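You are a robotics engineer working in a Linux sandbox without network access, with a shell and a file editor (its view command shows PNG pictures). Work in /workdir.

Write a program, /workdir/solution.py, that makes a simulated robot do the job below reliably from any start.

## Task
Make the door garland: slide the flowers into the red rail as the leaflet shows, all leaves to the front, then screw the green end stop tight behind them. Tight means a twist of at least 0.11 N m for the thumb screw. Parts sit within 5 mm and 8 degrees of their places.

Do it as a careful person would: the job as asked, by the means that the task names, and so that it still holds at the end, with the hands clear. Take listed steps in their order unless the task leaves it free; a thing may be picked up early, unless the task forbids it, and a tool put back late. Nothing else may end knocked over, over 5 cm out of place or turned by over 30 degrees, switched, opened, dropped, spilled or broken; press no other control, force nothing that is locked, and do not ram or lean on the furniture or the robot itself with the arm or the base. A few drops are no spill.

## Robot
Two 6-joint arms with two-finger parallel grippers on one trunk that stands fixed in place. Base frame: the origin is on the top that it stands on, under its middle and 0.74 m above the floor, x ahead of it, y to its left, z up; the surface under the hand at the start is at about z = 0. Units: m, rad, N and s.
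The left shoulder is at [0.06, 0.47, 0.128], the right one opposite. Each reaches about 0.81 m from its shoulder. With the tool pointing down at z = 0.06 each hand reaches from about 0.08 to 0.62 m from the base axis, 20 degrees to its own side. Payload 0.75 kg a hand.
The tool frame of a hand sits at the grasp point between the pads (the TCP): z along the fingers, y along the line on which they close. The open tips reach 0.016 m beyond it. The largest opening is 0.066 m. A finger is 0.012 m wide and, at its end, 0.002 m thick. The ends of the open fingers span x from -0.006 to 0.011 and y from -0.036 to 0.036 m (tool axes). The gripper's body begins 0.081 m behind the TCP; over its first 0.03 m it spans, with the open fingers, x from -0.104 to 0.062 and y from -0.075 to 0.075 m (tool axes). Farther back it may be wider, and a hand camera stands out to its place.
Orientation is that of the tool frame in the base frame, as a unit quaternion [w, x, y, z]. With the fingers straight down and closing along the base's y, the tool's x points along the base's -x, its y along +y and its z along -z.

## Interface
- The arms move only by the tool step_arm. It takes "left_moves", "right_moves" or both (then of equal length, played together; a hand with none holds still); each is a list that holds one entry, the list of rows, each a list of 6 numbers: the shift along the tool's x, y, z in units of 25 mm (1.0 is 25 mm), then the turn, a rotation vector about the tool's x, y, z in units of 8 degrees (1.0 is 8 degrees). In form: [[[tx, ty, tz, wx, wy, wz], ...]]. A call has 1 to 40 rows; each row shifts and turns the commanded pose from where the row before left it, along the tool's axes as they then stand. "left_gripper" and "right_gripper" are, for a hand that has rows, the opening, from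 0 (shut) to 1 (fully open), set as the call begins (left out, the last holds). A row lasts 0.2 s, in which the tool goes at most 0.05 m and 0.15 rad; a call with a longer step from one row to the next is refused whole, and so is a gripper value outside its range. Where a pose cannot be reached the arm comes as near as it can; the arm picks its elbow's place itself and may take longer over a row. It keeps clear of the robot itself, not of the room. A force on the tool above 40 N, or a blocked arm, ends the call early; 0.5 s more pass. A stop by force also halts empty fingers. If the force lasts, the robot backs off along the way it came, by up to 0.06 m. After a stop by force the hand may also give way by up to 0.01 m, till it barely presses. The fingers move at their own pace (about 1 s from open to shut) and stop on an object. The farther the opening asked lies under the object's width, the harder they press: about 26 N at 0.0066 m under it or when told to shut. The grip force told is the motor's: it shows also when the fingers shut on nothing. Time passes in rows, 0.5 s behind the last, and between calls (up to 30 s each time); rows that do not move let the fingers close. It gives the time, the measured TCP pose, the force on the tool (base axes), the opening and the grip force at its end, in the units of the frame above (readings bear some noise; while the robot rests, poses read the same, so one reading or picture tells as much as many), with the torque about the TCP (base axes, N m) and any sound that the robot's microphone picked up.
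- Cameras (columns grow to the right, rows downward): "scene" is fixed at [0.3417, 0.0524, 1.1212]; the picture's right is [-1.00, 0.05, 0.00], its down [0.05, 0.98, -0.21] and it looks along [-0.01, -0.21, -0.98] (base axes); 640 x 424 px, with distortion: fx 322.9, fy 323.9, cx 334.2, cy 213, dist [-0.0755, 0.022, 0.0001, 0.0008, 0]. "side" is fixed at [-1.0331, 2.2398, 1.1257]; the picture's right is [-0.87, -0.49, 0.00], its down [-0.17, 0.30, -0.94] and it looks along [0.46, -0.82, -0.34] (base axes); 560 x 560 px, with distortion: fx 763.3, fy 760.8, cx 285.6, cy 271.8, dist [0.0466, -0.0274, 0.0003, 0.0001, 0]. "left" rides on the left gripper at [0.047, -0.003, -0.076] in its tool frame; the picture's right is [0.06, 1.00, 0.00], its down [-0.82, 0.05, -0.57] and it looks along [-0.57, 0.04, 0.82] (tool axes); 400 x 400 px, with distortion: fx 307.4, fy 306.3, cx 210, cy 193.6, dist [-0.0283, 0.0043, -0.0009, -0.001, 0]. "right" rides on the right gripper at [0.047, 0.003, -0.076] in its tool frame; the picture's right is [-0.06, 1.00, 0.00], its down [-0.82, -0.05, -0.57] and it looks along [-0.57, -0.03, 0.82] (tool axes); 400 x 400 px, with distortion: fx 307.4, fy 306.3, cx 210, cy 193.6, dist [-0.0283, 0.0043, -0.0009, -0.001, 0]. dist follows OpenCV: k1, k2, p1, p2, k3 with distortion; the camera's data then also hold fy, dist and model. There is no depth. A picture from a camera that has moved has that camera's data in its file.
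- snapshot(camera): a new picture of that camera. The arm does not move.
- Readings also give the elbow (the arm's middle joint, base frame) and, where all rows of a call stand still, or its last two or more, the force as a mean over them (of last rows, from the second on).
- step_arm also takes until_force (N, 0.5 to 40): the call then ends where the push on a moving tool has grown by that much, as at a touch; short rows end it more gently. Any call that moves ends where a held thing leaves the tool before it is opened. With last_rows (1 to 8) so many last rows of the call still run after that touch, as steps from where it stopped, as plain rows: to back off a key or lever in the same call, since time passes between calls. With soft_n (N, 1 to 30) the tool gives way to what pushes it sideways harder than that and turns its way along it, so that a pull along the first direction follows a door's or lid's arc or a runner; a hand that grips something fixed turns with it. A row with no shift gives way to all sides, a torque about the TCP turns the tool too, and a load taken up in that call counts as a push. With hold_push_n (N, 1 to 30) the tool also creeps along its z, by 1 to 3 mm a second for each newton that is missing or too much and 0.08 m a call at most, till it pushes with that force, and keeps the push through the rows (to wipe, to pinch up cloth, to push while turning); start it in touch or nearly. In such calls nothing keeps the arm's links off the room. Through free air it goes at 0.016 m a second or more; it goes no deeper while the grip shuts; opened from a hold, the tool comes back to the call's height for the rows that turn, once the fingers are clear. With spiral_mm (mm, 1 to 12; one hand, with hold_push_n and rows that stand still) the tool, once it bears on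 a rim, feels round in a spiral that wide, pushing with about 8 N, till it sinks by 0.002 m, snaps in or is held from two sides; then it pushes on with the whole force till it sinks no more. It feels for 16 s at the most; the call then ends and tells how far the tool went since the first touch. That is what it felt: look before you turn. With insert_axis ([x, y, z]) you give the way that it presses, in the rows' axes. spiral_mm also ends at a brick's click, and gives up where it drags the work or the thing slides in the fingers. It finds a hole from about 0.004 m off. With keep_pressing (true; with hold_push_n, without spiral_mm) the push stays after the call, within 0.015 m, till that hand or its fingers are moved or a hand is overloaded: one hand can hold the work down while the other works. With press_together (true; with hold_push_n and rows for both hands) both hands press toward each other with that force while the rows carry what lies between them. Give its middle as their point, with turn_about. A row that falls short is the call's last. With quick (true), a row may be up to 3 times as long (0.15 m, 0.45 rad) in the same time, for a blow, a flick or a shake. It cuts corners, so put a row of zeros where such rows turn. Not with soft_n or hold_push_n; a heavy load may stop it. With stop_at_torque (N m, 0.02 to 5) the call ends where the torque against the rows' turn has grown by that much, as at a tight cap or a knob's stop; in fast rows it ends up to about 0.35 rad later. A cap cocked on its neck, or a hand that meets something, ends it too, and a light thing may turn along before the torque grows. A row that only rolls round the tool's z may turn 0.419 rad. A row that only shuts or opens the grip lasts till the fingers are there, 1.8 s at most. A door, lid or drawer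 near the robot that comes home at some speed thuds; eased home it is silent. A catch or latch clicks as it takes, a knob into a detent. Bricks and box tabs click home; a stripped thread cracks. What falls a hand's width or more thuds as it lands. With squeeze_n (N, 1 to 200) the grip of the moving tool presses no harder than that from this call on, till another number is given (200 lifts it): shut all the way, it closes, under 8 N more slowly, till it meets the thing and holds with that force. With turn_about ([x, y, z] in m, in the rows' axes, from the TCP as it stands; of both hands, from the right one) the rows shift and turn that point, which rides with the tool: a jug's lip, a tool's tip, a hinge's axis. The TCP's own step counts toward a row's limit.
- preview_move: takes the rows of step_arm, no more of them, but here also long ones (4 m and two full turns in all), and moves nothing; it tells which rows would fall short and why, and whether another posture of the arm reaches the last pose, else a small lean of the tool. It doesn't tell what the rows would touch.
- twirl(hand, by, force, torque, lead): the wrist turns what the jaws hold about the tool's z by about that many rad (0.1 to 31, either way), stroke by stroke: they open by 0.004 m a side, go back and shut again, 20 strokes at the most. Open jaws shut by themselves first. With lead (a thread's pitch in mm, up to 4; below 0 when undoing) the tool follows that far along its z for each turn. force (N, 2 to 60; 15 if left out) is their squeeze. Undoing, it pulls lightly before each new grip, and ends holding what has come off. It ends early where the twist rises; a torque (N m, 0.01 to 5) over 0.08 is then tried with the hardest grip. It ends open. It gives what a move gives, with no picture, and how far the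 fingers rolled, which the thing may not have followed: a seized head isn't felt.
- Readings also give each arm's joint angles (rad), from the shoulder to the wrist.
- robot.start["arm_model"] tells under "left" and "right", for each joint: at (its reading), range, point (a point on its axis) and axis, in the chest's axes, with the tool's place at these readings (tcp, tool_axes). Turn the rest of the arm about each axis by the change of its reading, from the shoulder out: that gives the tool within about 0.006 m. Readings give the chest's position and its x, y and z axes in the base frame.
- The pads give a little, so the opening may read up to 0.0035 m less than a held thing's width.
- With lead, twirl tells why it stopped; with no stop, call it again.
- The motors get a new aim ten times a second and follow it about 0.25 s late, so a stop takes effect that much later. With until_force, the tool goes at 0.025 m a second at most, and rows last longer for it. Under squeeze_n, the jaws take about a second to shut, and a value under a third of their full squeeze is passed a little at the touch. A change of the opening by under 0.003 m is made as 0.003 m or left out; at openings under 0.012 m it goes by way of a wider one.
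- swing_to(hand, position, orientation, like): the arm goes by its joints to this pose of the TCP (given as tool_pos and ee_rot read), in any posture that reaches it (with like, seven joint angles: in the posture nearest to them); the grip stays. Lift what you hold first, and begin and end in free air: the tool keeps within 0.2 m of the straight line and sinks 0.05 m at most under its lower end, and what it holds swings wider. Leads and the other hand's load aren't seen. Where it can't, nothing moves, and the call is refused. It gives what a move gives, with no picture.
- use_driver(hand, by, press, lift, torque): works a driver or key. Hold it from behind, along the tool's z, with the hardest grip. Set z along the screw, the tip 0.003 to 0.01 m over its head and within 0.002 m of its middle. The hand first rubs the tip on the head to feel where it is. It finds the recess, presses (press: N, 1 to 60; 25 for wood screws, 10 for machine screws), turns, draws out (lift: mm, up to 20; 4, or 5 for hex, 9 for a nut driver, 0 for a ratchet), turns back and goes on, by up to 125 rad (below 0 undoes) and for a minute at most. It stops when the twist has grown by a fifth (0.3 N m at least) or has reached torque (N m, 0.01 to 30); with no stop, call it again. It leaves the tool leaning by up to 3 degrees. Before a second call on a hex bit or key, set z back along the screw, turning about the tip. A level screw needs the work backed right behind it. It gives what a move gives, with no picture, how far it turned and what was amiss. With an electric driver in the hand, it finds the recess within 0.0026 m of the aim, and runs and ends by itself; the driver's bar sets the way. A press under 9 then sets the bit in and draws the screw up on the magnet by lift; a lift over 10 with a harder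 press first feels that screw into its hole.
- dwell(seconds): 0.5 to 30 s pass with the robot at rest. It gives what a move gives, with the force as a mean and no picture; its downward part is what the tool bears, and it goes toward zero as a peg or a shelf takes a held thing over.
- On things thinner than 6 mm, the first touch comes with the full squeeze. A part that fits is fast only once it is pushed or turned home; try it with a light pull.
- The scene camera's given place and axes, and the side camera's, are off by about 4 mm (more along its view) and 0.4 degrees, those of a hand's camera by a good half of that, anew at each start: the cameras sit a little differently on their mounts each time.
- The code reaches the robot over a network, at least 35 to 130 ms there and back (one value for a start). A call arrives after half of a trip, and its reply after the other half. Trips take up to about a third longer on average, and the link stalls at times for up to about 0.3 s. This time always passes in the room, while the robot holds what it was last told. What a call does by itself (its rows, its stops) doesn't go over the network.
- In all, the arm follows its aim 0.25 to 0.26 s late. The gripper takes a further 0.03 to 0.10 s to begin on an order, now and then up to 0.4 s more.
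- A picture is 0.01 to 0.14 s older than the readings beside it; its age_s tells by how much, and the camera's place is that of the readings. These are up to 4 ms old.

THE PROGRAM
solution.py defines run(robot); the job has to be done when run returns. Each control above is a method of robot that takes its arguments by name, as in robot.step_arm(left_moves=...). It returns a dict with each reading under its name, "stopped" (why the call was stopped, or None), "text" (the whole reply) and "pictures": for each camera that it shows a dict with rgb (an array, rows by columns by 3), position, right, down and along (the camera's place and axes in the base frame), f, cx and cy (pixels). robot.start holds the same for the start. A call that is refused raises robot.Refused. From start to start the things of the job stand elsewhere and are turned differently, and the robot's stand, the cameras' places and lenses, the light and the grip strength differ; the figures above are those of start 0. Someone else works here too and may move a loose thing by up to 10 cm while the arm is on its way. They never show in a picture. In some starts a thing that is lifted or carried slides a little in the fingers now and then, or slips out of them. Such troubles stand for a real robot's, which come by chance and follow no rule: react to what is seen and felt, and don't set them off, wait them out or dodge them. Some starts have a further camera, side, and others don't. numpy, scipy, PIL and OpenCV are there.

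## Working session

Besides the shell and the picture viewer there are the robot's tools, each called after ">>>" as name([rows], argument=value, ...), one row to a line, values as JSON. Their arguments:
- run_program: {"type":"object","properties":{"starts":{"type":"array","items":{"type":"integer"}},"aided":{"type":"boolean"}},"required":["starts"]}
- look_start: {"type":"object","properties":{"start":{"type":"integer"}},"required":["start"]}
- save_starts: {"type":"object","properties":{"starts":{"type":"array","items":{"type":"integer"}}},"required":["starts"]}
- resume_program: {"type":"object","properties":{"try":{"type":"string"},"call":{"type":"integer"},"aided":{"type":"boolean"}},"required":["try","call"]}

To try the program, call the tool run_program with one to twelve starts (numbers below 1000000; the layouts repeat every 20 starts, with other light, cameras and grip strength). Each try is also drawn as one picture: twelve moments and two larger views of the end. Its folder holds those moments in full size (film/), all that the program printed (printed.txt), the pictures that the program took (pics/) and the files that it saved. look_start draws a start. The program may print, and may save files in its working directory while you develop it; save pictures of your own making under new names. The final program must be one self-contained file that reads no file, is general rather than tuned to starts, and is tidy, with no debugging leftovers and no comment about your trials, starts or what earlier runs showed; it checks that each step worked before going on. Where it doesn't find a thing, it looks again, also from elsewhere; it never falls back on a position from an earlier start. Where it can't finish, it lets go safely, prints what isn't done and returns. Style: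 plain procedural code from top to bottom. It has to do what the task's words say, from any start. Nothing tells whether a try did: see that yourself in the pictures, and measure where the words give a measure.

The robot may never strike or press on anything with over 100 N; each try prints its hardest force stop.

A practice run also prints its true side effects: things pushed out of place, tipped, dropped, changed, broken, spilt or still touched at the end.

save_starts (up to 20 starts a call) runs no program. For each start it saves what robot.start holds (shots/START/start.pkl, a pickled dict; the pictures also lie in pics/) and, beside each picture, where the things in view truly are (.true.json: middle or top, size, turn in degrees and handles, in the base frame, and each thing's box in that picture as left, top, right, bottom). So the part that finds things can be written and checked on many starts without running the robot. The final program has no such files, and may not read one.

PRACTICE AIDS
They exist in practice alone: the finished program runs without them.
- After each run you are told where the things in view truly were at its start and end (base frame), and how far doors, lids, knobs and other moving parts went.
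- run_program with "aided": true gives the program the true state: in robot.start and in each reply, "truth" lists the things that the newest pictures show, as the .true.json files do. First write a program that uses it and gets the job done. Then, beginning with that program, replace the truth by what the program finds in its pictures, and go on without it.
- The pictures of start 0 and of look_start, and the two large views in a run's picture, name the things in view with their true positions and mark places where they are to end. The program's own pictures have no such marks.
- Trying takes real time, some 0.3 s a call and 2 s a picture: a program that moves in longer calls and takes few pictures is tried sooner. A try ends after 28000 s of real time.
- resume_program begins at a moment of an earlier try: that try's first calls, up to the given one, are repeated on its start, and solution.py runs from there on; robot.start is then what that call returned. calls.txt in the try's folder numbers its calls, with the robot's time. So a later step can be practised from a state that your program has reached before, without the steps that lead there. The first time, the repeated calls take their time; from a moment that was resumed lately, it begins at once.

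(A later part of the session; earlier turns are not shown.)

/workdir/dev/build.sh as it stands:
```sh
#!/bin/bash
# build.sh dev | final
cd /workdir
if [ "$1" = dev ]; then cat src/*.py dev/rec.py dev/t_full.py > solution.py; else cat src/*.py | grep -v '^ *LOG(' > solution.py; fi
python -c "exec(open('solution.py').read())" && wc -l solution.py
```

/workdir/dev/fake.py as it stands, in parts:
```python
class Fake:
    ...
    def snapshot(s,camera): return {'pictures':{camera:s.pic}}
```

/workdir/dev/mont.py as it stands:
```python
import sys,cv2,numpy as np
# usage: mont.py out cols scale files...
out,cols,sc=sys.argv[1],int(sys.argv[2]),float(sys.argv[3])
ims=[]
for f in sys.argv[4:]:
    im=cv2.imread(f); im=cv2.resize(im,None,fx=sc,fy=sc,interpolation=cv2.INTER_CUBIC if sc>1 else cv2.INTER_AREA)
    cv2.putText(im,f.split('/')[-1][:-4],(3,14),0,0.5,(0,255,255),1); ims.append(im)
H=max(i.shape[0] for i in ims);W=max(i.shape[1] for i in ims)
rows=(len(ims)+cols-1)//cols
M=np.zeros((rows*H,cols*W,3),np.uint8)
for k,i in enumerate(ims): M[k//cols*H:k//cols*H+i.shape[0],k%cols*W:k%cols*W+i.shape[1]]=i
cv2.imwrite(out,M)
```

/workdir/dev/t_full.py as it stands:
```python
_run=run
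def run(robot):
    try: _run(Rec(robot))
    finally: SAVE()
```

```bash
cd /workdir && P=runs/022_start139/pics; ls $P | grep png | sort -n | awk -F_ '$1>=640 && $1<=730' | tr '\n' ' '; python dev/mont.py v/m.png 4 1 $(for n in 644 649 659 663 672 675 676 685 693 696 698 700; do ls $P/${n}_*.png; done)
```

```text
646_right.png 648_right.png 656_right.png 657_scene.png 669_right.png 670_scene.png 672_right.png 685_right.png 690_right.png 700_right.png 701_scene.png 702_scene.png 704_right.png 713_right.png 716_right.png 717_right.png 726_right.png ls: cannot access 'runs/022_start139/pics/644_*.png': No such file or directory
ls: cannot access 'runs/022_start139/pics/649_*.png': No such file or directory
ls: cannot access 'runs/022_start139/pics/659_*.png': No such file or directory
ls: cannot access 'runs/022_start139/pics/663_*.png': No such file or directory
ls: cannot access 'runs/022_start139/pics/675_*.png': No such file or directory
ls: cannot access 'runs/022_start139/pics/676_*.png': No such file or directory
ls: cannot access 'runs/022_start139/pics/693_*.png': No such file or directory
ls: cannot access 'runs/022_start139/pics/696_*.png': No such file or directory
ls: cannot access 'runs/022_start139/pics/698_*.png': No such file or directory
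```

View /workdir/v/m.png

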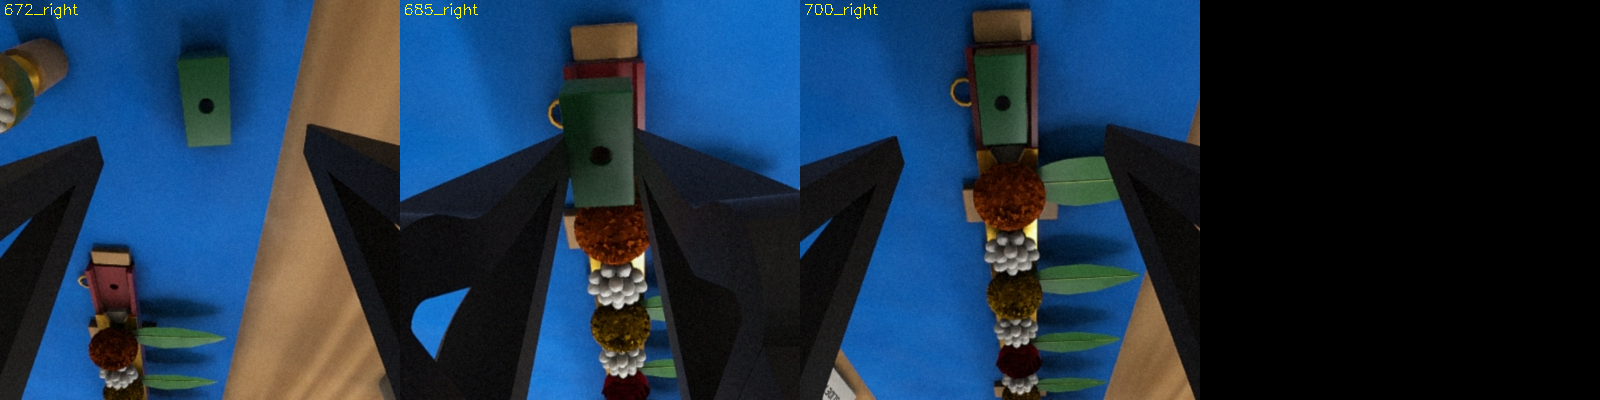

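```bash
cd /workdir && P=runs/022_start139/pics; L=$(ls $P | grep right.png | sort -n | awk -F_ '$1>=704 && $1<=750' | head -12); echo $L; python dev/mont.py v/m.png 4 1.1 $(for n in $L; do echo $P/$n; done)
```

```text
704_right.png 713_right.png 716_right.png 717_right.png 726_right.png 734_right.png 737_right.png 739_right.png 741_right.png 743_right.png
```

View /workdir/v/m.png

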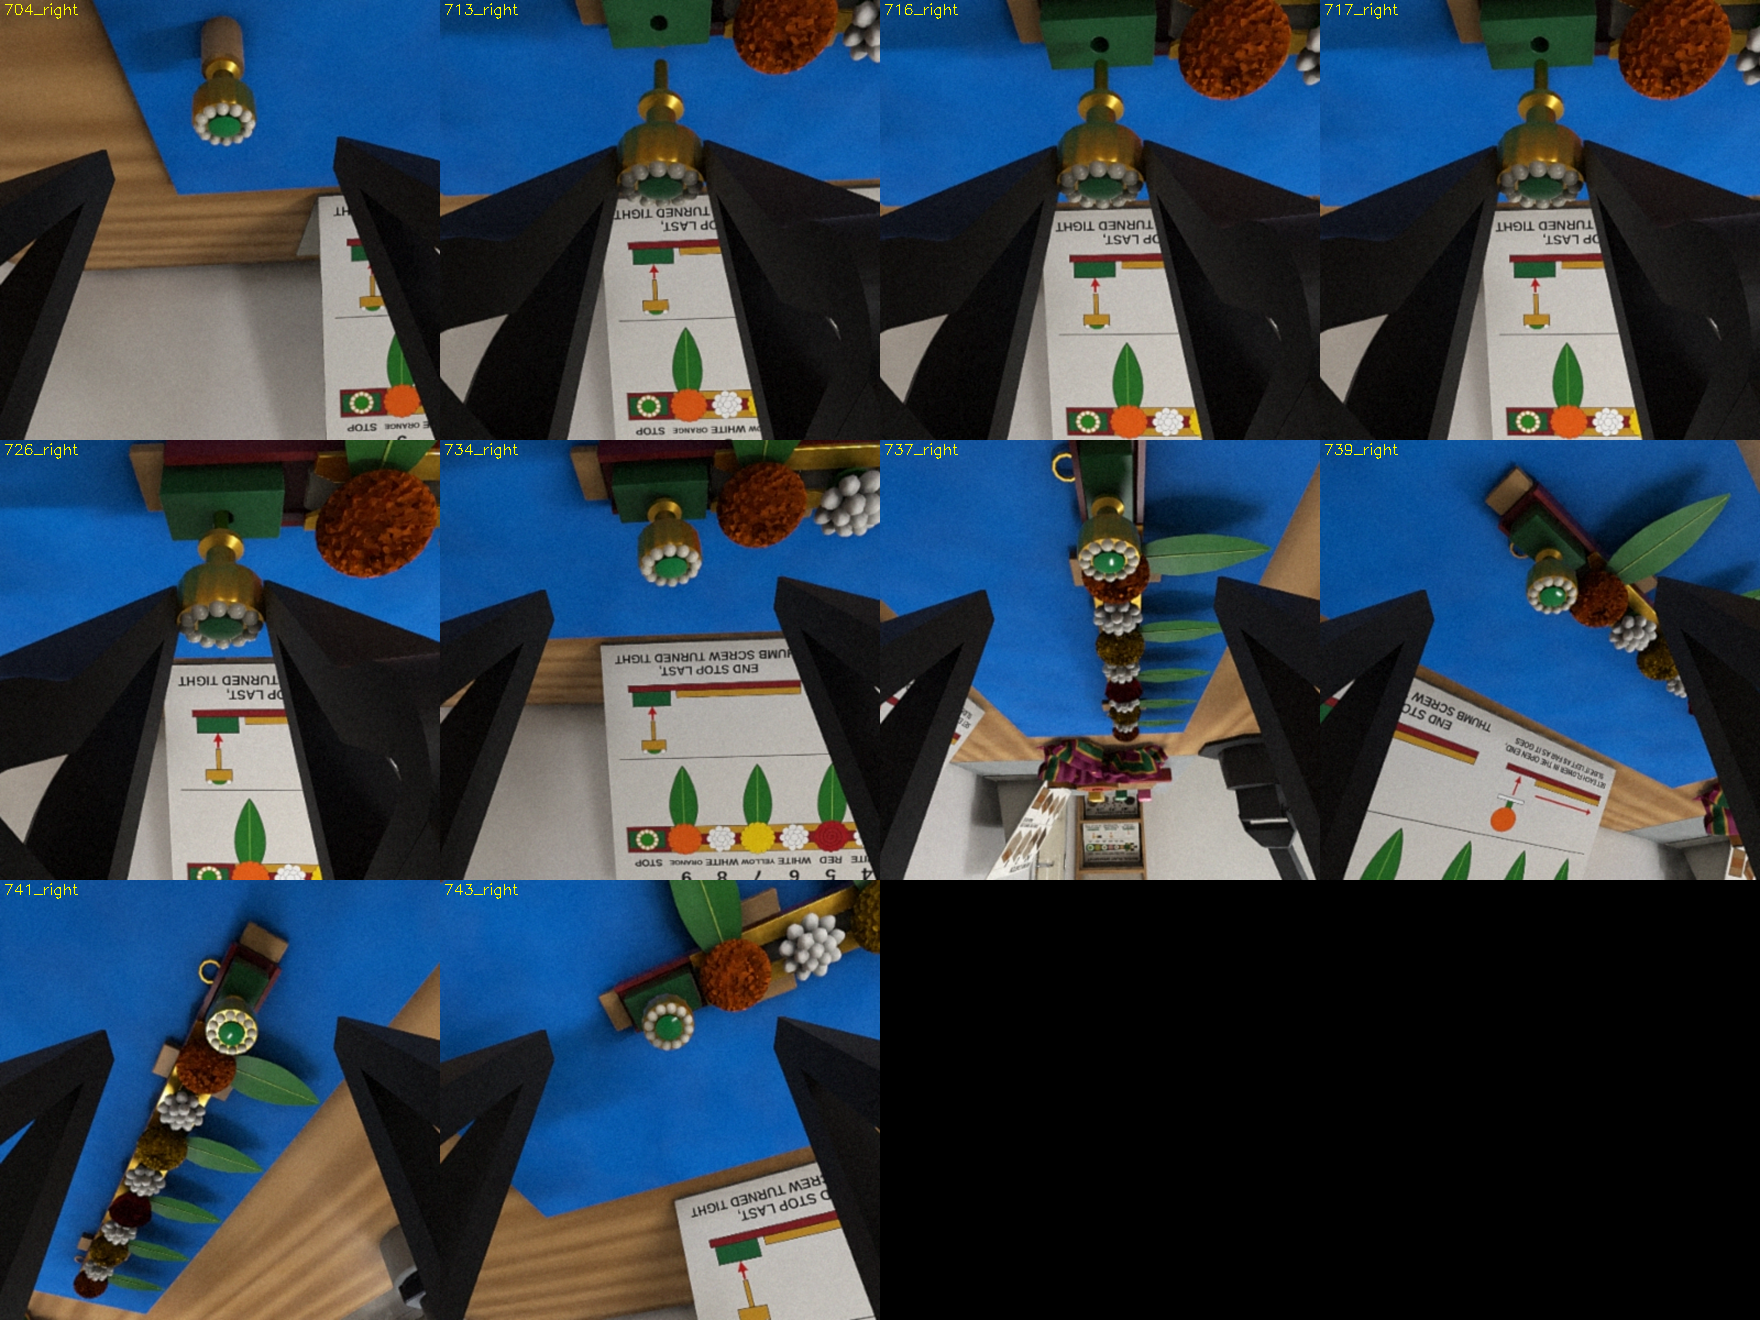

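```bash
cd /workdir && cat > solution.py <<'EOF'
import numpy as np
def show(robot, tag, r=None):
    s = robot.snapshot(camera="right")
    t = [x for x in s.get("truth", []) if any(k in str(x.get("name", x)) for k in ("end stop", "thumb screw", "garland rail"))]
    print(tag, [{k: v for k, v in x.items() if k in ("name", "middle", "turn", "tilt")} for x in t])
    if r: print("   ", np.round(r["right_tool_pos"], 4), r["right_contact_force"], r["right_gripper_width"])
def run(robot):
    show(robot, "held", robot.start)
    r = robot.step_arm(right_moves=[[[0] * 6] * 6], right_gripper=0.038 / 0.066)
    show(robot, "open", r)
    r = robot.step_arm(right_moves=[[[0, 0, -0.25, 0, 0, 0]] * 2])
    show(robot, "back", r)
    r = robot.step_arm(right_moves=[[[0, 0, -0.25, 0, 0, 0]] * 2])
    show(robot, "back2", r)
EOF
cat src/10_arm.py
```

```text
# ---------------------------------------------------------------- frames

X, Y, Z = np.eye(3)
MM = 0.001
DEG = math.pi / 180


def turn(vector):
    """Rotation matrix of a rotation vector."""
    return cv2.Rodrigues(np.asarray(vector, float))[0]


def turn_of(matrix):
    """Rotation vector of a rotation matrix."""
    return Rotation.from_matrix(matrix).as_rotvec()


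def frame(position=(0, 0, 0), axes=None):
    pose = np.eye(4)
    pose[:3, 3] = position
    if axes is not None:
        pose[:3, :3] = axes
    return pose


def inverse(pose):
    return frame(-pose[:3, :3].T @ pose[:3, 3], pose[:3, :3].T)


def apply(pose, points):
    return np.asarray(points, float) @ pose[:3, :3].T + pose[:3, 3]


def shifted(pose, shift):
    return frame(pose[:3, 3] + shift, pose[:3, :3])


def backed(pose, distance):
    """A tool's pose drawn back along its fingers."""
    return shifted(pose, -distance * pose[:3, 2])


def at_height(pose, z):
    return shifted(pose, (z - pose[2, 3]) * Z)


def unit(vector):
    return np.asarray(vector, float) / max(np.linalg.norm(vector), 1e-12)


def wrap(angle):
    return (angle + math.pi) % (2 * math.pi) - math.pi


def heading(vector):
    return math.atan2(vector[1], vector[0])


def angle_between(a, b):
    return math.acos(np.clip(unit(a) @ unit(b), -1, 1))


def tilt_of(pose):
    return angle_between(pose[:3, 2], Z)


def shortest_turn(a, b):
    """Rotation vector that takes direction a to direction b."""
    return unit(np.cross(a, b)) * angle_between(a, b)


def nudged(pose, step, pivot):
    """A pose shifted and turned about one of its own points; the step is in the outer frame."""
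    point = apply(pose, pivot)
    spin = turn(step[3:])
    return frame(point + step[:3] + spin @ (pose[:3, 3] - point), spin @ pose[:3, :3])


def step_between(pose, other, pivot):
    return np.r_[apply(other, pivot) - apply(pose, pivot), turn_of(other[:3, :3] @ pose[:3, :3].T)]


def down(yaw, pitch=0.0):
    """Tool axes with the fingers down and the camera looking along yaw.
    A positive pitch raises the camera's side of the hand."""
    return turn(yaw * Z) @ turn(pitch * Y) @ np.diag([-1.0, 1.0, -1.0])


# ---------------------------------------------------------------- arm

HANDS = ("left", "right")
SIDE = {"left": 1, "right": -1}
UPPER_ARM = np.array([0.05955, 0.0, 0.3])
FOREARM, HAND_LENGTH = 0.3, 0.2
JOINT_LOW = np.array([-3.0, -1.75, 0.42, -2.95, 0.25, -2.98])
JOINT_HIGH = np.array([3.0, 1.18, 3.0, 2.95, 2.15, 2.98])
FULL_OPENING = 0.066

S = {}  # what is known of the robot and the room during a run


def shoulder(hand):
    return S["shoulder"][hand]


def forward(hand, q):
    axes = turn(q[0] * Z) @ turn(q[1] * Y)
    place = shoulder(hand) + axes @ UPPER_ARM
    axes = axes @ turn(q[2] * Y)
    place = place + FOREARM * axes[:, 2]
    axes = axes @ turn(q[3] * Z) @ turn(q[4] * Y) @ turn(q[5] * Z)
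    return frame(place + HAND_LENGTH * axes[:, 2], axes)


def joints_for(hand, pose):
    wrist = pose[:3, 3] - HAND_LENGTH * pose[:3, 2] - shoulder(hand)
    upper = np.linalg.norm(UPPER_ARM)
    crank = math.atan2(UPPER_ARM[0], UPPER_ARM[2])
    bend = math.acos(np.clip((wrist @ wrist - upper ** 2 - FOREARM ** 2) / (2 * upper * FOREARM), -1, 1))
    waist = heading(wrist)
    lift = (math.atan2(math.hypot(wrist[0], wrist[1]), wrist[2]) - crank
            - math.atan2(FOREARM * math.sin(bend), upper + FOREARM * math.cos(bend)))
    rest = (turn(waist * Z) @ turn((lift + bend + crank) * Y)).T @ pose[:3, :3]
    return np.array([waist, lift, bend + crank, math.atan2(rest[1, 2], rest[0, 2]),
                     math.acos(np.clip(rest[2, 2], -1, 1)), math.atan2(rest[2, 1], -rest[2, 0])])


def give(q, errors):
    """How far the joints truly stand from their readings: a fixed part and one that grows with the arm's reach."""
    forearm = math.sin(q[1] + q[2])
    return errors[:6] + [0, errors[18] * (math.sin(q[1] + 0.2) + forearm - 1.2), errors[19] * (forearm - 0.9), 0, 0, 0]


def tool_at(hand, q, errors):
    return nudged(np.eye(4), errors[6:12], shoulder(hand)) @ forward(hand, q + give(q, errors))


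def readings_for(hand, pose):
    """The joint readings at which the tool truly has this pose."""
    errors = S["errors"][hand]
    q = joints_for(hand, inverse(nudged(np.eye(4), errors[6:12], shoulder(hand))) @ pose)
    return q - give(q, errors)


def can_reach(hand, pose, margin=0.04):
    q = readings_for(hand, pose)
    return (q > JOINT_LOW + margin).all() and (q < JOINT_HIGH - margin).all()


def note(reply):
    S["reply"] = reply
    return reply


def read_pose(hand):
    w, x, y, z = S["reply"][hand + "_ee_rot"]
    return frame(S["reply"][hand + "_tool_pos"], Rotation.from_quat([x, y, z, w]).as_matrix())


def read_joints(hand):
    return joints_for(hand, read_pose(hand))


def tool(hand):
    return tool_at(hand, read_joints(hand), S["errors"][hand])


def opening(hand):
    return S["reply"][hand + "_gripper_width"]


def lead(hand, q, way):
    """How far each joint's aim has to lie ahead of it while it moves the given way (+1 or -1)."""
    pose = forward(hand, q)
    reach = np.linalg.norm((pose[:3, 3] - 0.14 * pose[:3, 2] - shoulder(hand))[:2])
    sag = np.array([0, -0.048 * reach, -0.010, 0, 0.003, 0])
    friction = np.array([0.003, 0.006 + 0.034 * reach, 0.010, 0.003, 0.004, 0.003])
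    return sag + way * friction * S["friction"][hand]


def lean_and_yaw(hand, pose):
    """An orientation as a lean from straight down and a yaw within the wrist's range."""
    lean = shortest_turn(-Z, pose[:3, 2])
    yaw = heading(-(turn(-lean) @ pose[:3, 0]))
    q = joints_for(hand, pose)
    middle = q[0] - q[5] - 0.5 * q[3]
    return lean, middle + wrap(yaw - middle)


def straight_path(hand, start, end, speed):
    (lean0, yaw0), (lean1, yaw1) = lean_and_yaw(hand, start), lean_and_yaw(hand, end)
    shift = end[:3, 3] - start[:3, 3]
    swing = np.linalg.norm(lean1 - lean0) + abs(yaw1 - yaw0)
    count = 1 + int(max(np.linalg.norm(shift) / (0.2 * speed), swing / min(0.105, speed)))
    return [frame(start[:3, 3] + t * shift, turn(lean0 + t * (lean1 - lean0)) @ down(yaw0 + t * (yaw1 - yaw0)))
            for t in np.arange(1, count + 1) / count]


def send_aims(hand, aims, rest=1, **options):
    """Plays a list of joint aims as rows; returns why it was stopped, or None."""
    rows, before = [], forward(hand, S["aim"][hand])
    for q in aims:
        after = forward(hand, q)
        step = inverse(before) @ after
        swing = turn_of(step[:3, :3])
        parts = 1 + int(max(np.linalg.norm(step[:3, 3]) / 0.048, np.linalg.norm(swing) / 0.145))
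        for k in range(parts):
            shift = turn(-swing * k / parts) @ step[:3, 3] / parts
            rows.append([*(shift / 0.025), *(swing / parts / (8 * DEG))])
        before = after
    rows += [[0.0] * 6] * rest
    if aims:
        S["aim"][hand] = np.array(aims[-1])
    robot = S["robot"]
    for first in range(0, len(rows), 40):
        moves = {hand + "_moves": [rows[first:first + 40]]}
        reply = note(robot.step_arm(**moves, **S["order"].pop(hand, {}), **options))
        stopped = reply["stopped"]
        if not stopped and "out of reach" in reply["text"]:
            stopped = "out of reach"
            with contextlib.suppress(robot.Refused):  # a swing to where the tool is brings the command back to it
                note(robot.swing_to(hand=hand, position=reply[hand + "_tool_pos"], orientation=reply[hand + "_ee_rot"]))
        if stopped:
            S["aim"][hand] = read_joints(hand)
            S["way"][hand] = np.zeros(6)
            return stopped
    return None


def follow(hand, joint_path, touching=False, **options):
    """Moves through joint angles, with the aims set ahead by what friction and sag take."""
    at, old_way = read_joints(hand), S["way"][hand]
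    way, stretch, aim, aims = old_way.copy(), np.zeros(6), S["aim"][hand].copy(), []
    for q in joint_path:
        moves = np.abs(q - at) > 0.0004
        new_way = np.where(moves, np.sign(q - at), way)
        stretch = np.where(new_way == way, stretch, 0) + np.where(moves, np.abs(q - at), 0)
        way, at = new_way, np.where(moves, q, at)
        aim = np.where(moves, q + lead(hand, q, way), aim)
        aims.append(aim)
    stopped = send_aims(hand, aims, **options)
    if stopped:
        return stopped
    S["way"][hand] = way
    if not touching:
        q = read_joints(hand)
        short = (at - q) * way
        span = np.abs(lead(hand, q, 1) - lead(hand, q, -1))
        reversed_ = (way * old_way < 0) & (stretch > 0.004) & (stretch < 0.25)
        change = np.where(reversed_, np.clip(0.25 * short / span, -0.1, 0.1), 0)
        S["friction"][hand] = np.clip(S["friction"][hand] * (1 + change), 0.5, 1.7)
        slid = (stretch > 0.0015) & (short < 0.8 * stretch)
        S["aim"][hand] = np.where(slid, q + lead(hand, q, way), S["aim"][hand])
    return None


def move(hand, poses, speed=0.16, **options):
    """Moves the tool in straight lines through poses."""
    path, at = [], tool(hand)
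    for pose in poses:
        path += straight_path(hand, at, pose, speed)
        at = pose
    return follow(hand, [readings_for(hand, pose) for pose in path], **options)


def settle(hand, pose, point=(0, 0, 0), within=0.0005, tries=5, slack=None):
    """Corrects in small steps till a point of the tool is in place; along the direction slack it matters little.
    Each joint that moves lands a little off, the shoulder and the elbow most when turned back, so few are used."""
    scale, turned_back = np.diag([1, 1, 0.6, 0.06, 0.06, 0.06]), np.array([0, 1, 1, 0, 0, 0])
    if slack is not None:
        scale[:3, :3] = np.eye(3) - 0.85 * np.outer(slack, slack)
        scale[3:, 3:], turned_back = 0.04 * np.eye(3), 4 * turned_back
    for _ in range(tries):
        here, q, way = tool(hand), read_joints(hand), S["way"][hand]
        miss = scale @ step_between(here, pose, point)
        if np.linalg.norm(miss[:3]) < within and np.linalg.norm(miss[3:]) < 3 * within:
            break
        slopes = scale @ np.column_stack([step_between(here, tool_at(hand, q + 1e-5 * axis, S["errors"][hand]), point)
                                          for axis in np.eye(6)]) / 1e-5

        def likely_miss(step):
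            scatter = 0.002 * (step != 0) * (1 + (step * way < 0) * turned_back)
            return np.sum((miss - slopes @ step) ** 2) + np.sum((slopes * scatter) ** 2)

        step = min((used * np.linalg.lstsq(slopes * used, miss, rcond=None)[0]
                    for used in map(np.array, np.ndindex((2,) * 6)) if used[:5].any()), key=likely_miss)
        if follow(hand, [q + step]):
            break
        stuck = (np.abs(step) > 0.0004) & ((read_joints(hand) - q) * step < 0.3 * step ** 2)
        S["aim"][hand] -= stuck * (0.3 * step + 0.08 * np.sign(step) * (lead(hand, q, 1) - lead(hand, q, -1)))
    return step_between(tool(hand), pose, point)


def set_grip(hand, width, rest=1, **options):
    """Sets the fingers' opening; without rest, they only begin to move with the arm's next move."""
    S["order"][hand] = {hand + "_gripper": min(1.0, width / FULL_OPENING), **options}
    return send_aims(hand, [], rest=rest)


def start_arms(robot):
    S.clear()
    S.update(robot=robot, reply=robot.start, shoulder={}, aim={}, way={}, friction={}, errors={}, order={})
    for hand in HANDS:
        S["shoulder"][hand] = np.add(robot.start["chest position"], robot.start["arm_model"][hand]["point"][1])
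        S["friction"][hand] = np.ones(6)
        S["errors"][hand] = np.zeros(20)
        S["way"][hand] = np.zeros(6)
        q = read_joints(hand)
        S["aim"][hand] = q + lead(hand, q, 0)
```

>>> resume_program(try="022_start139", call=689, aided=true)

```text
start 139: the program ran to its end; ended at 1155 s after 7 calls; force stops 0; side effects: none; picture: runs/023_start139/film.png
truly, at the start (base frame, m): marigold slider middle [0.52, -0.326, 0.017], turned 6.0 degrees; jasmine slider middle [0.524, 0.229, 0.016], turned -37.0 degrees; marigold slider middle [0.395, 0.03, 0.029], turned 171.0 degrees; jasmine slider middle [0.409, -0.178, 0.028], turned 139.0 degrees; rose slider middle [0.378, 0.278, 0.029], turned -83.0 degrees; jasmine slider middle [0.376, -0.257, 0.028], turned 92.0 degrees; marigold slider middle [0.174, -0.125, 0.01], turned -16.0 degrees; jasmine slider middle [0.502, 0.291, 0.016], turned 131.0 degrees; marigold slider middle [0.425, -0.061, 0.029], turned -93.0 degrees; end stop middle [0.263, -0.298, 0.02], turned -82.0 degrees; thumb screw middle [0.333, -0.308, 0.04], turned 90.0 degrees; garland rail middle [0.324, 0.012, 0.019], turned -90.0 degrees; door garland board middle [0.353, -0.028, 0.017], turned -90.0 degrees; door garland leaflet middle [0.609, -0.022, 0.133], turned -89.0 degrees; silk kerchief middle [0.362, 0.459, 0.026], its own corners [[0.254, 0.44, 0.064], [0.275, 0.555, 0.0], [0.502, 0.421, 0.001], [0.413, 0.335, 0.036]], 27% lying open
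truly, at the end (base frame, m): marigold slider middle [0.286, -0.119, 0.035], turned -89.0 degrees; jasmine slider middle [0.319, -0.005, 0.034], turned 90.0 degrees; marigold slider middle [0.284, 0.108, 0.035], turned -90.0 degrees; jasmine slider middle [0.317, 0.07, 0.034], turned -90.0 degrees; rose slider middle [0.285, 0.032, 0.035], turned -90.0 degrees; jasmine slider middle [0.318, 0.145, 0.034], turned -90.0 degrees; marigold slider middle [0.286, -0.043, 0.035], turned -89.0 degrees; jasmine slider middle [0.319, -0.08, 0.034], turned -89.0 degrees; marigold slider middle [0.285, 0.183, 0.035], turned -90.0 degrees; end stop middle [0.319, -0.158, 0.026], turned -90.0 degrees; thumb screw middle [0.32, -0.159, 0.043], turned 90.0 degrees; door garland board middle [0.353, -0.028, 0.017], turned -90.0 degrees; garland rail middle [0.325, 0.013, 0.019], turned -90.0 degrees; silk kerchief middle [0.362, 0.459, 0.026], its own corners [[0.254, 0.44, 0.064], [0.275, 0.555, 0.0], [0.502, 0.421, 0.001], [0.413, 0.335, 0.036]], 27% lying open; door garland leaflet middle [0.609, -0.022, 0.133], turned -89.0 degrees; red tape gun middle [0.361, 0.663, 0.029], turned 2.0 degrees
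held [{'name': 'end stop', 'tilt': 0}, {'name': 'thumb screw', 'tilt': 1}, {'name': 'garland rail', 'tilt': 0}]
    [ 0.3144 -0.1709  0.0668] [-3.0, -4.7, 7.4] 0.0244
open [{'name': 'end stop', 'tilt': 0}, {'name': 'thumb screw', 'tilt': 3}, {'name': 'garland rail', 'tilt': 0}]
    [ 0.3143 -0.1705  0.0656] [-2.5, -3.6, 5.0] 0.0383
back [{'name': 'end stop', 'tilt': 0}, {'name': 'thumb screw', 'tilt': 3}, {'name': 'garland rail', 'tilt': 0}]
    [ 0.3085 -0.172   0.0649] [3.2, 3.6, -5.5] 0.0383
back2 [{'name': 'end stop', 'tilt': 0}, {'name': 'thumb screw', 'tilt': 3}, {'name': 'garland rail', 'tilt': 0}]
    [ 0.3025 -0.1741  0.0725] [2.3, -1.9, -9.2] 0.0383
```

```bash
cd /workdir && dev/build.sh final; ls runs/023_start139/pics | sort -n | tail -12; P=runs/023_start139/pics; python dev/mont.py v/m.png 3 1.5 runs/022_start139/pics/700_right.png runs/022_start139/pics/717_right.png runs/022_start139/pics/726_right.png $(ls $P/*right.png | sort -t/ -k4 -n | tail -4 | head -3); cat runs/022_start139/pics/726_right.json; cat runs/022_start139/pics/717_right.json
```

```text
1979 solution.py
744_right.json
744_right.png
746_right.json
746_right.png
748_right.json
748_right.png
750_right.json
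750_right.png
{"position": [0.2353, -0.1691, 0.1234], "right": [0.1112, 0.9935, 0.0253], "down": [0.4804, -0.0761, 0.8737], "along": [0.87, -0.085, -0.4857], "f": 307.4, "cx": 210.0, "cy": 193.6, "fy": 306.3, "dist": [-0.0283, 0.0043, -0.0009, -0.001, 0], "model": "radial", "age_s": 0.033}{"position": [0.2363, -0.1652, 0.1402], "right": [0.112, 0.9931, 0.0359], "down": [0.4889, -0.0866, 0.868], "along": [0.8651, -0.0796, -0.4952], "f": 307.4, "cx": 210.0, "cy": 193.6, "fy": 306.3, "dist": [-0.0283, 0.0043, -0.0009, -0.001, 0], "model": "radial", "age_s": 0.041}
```

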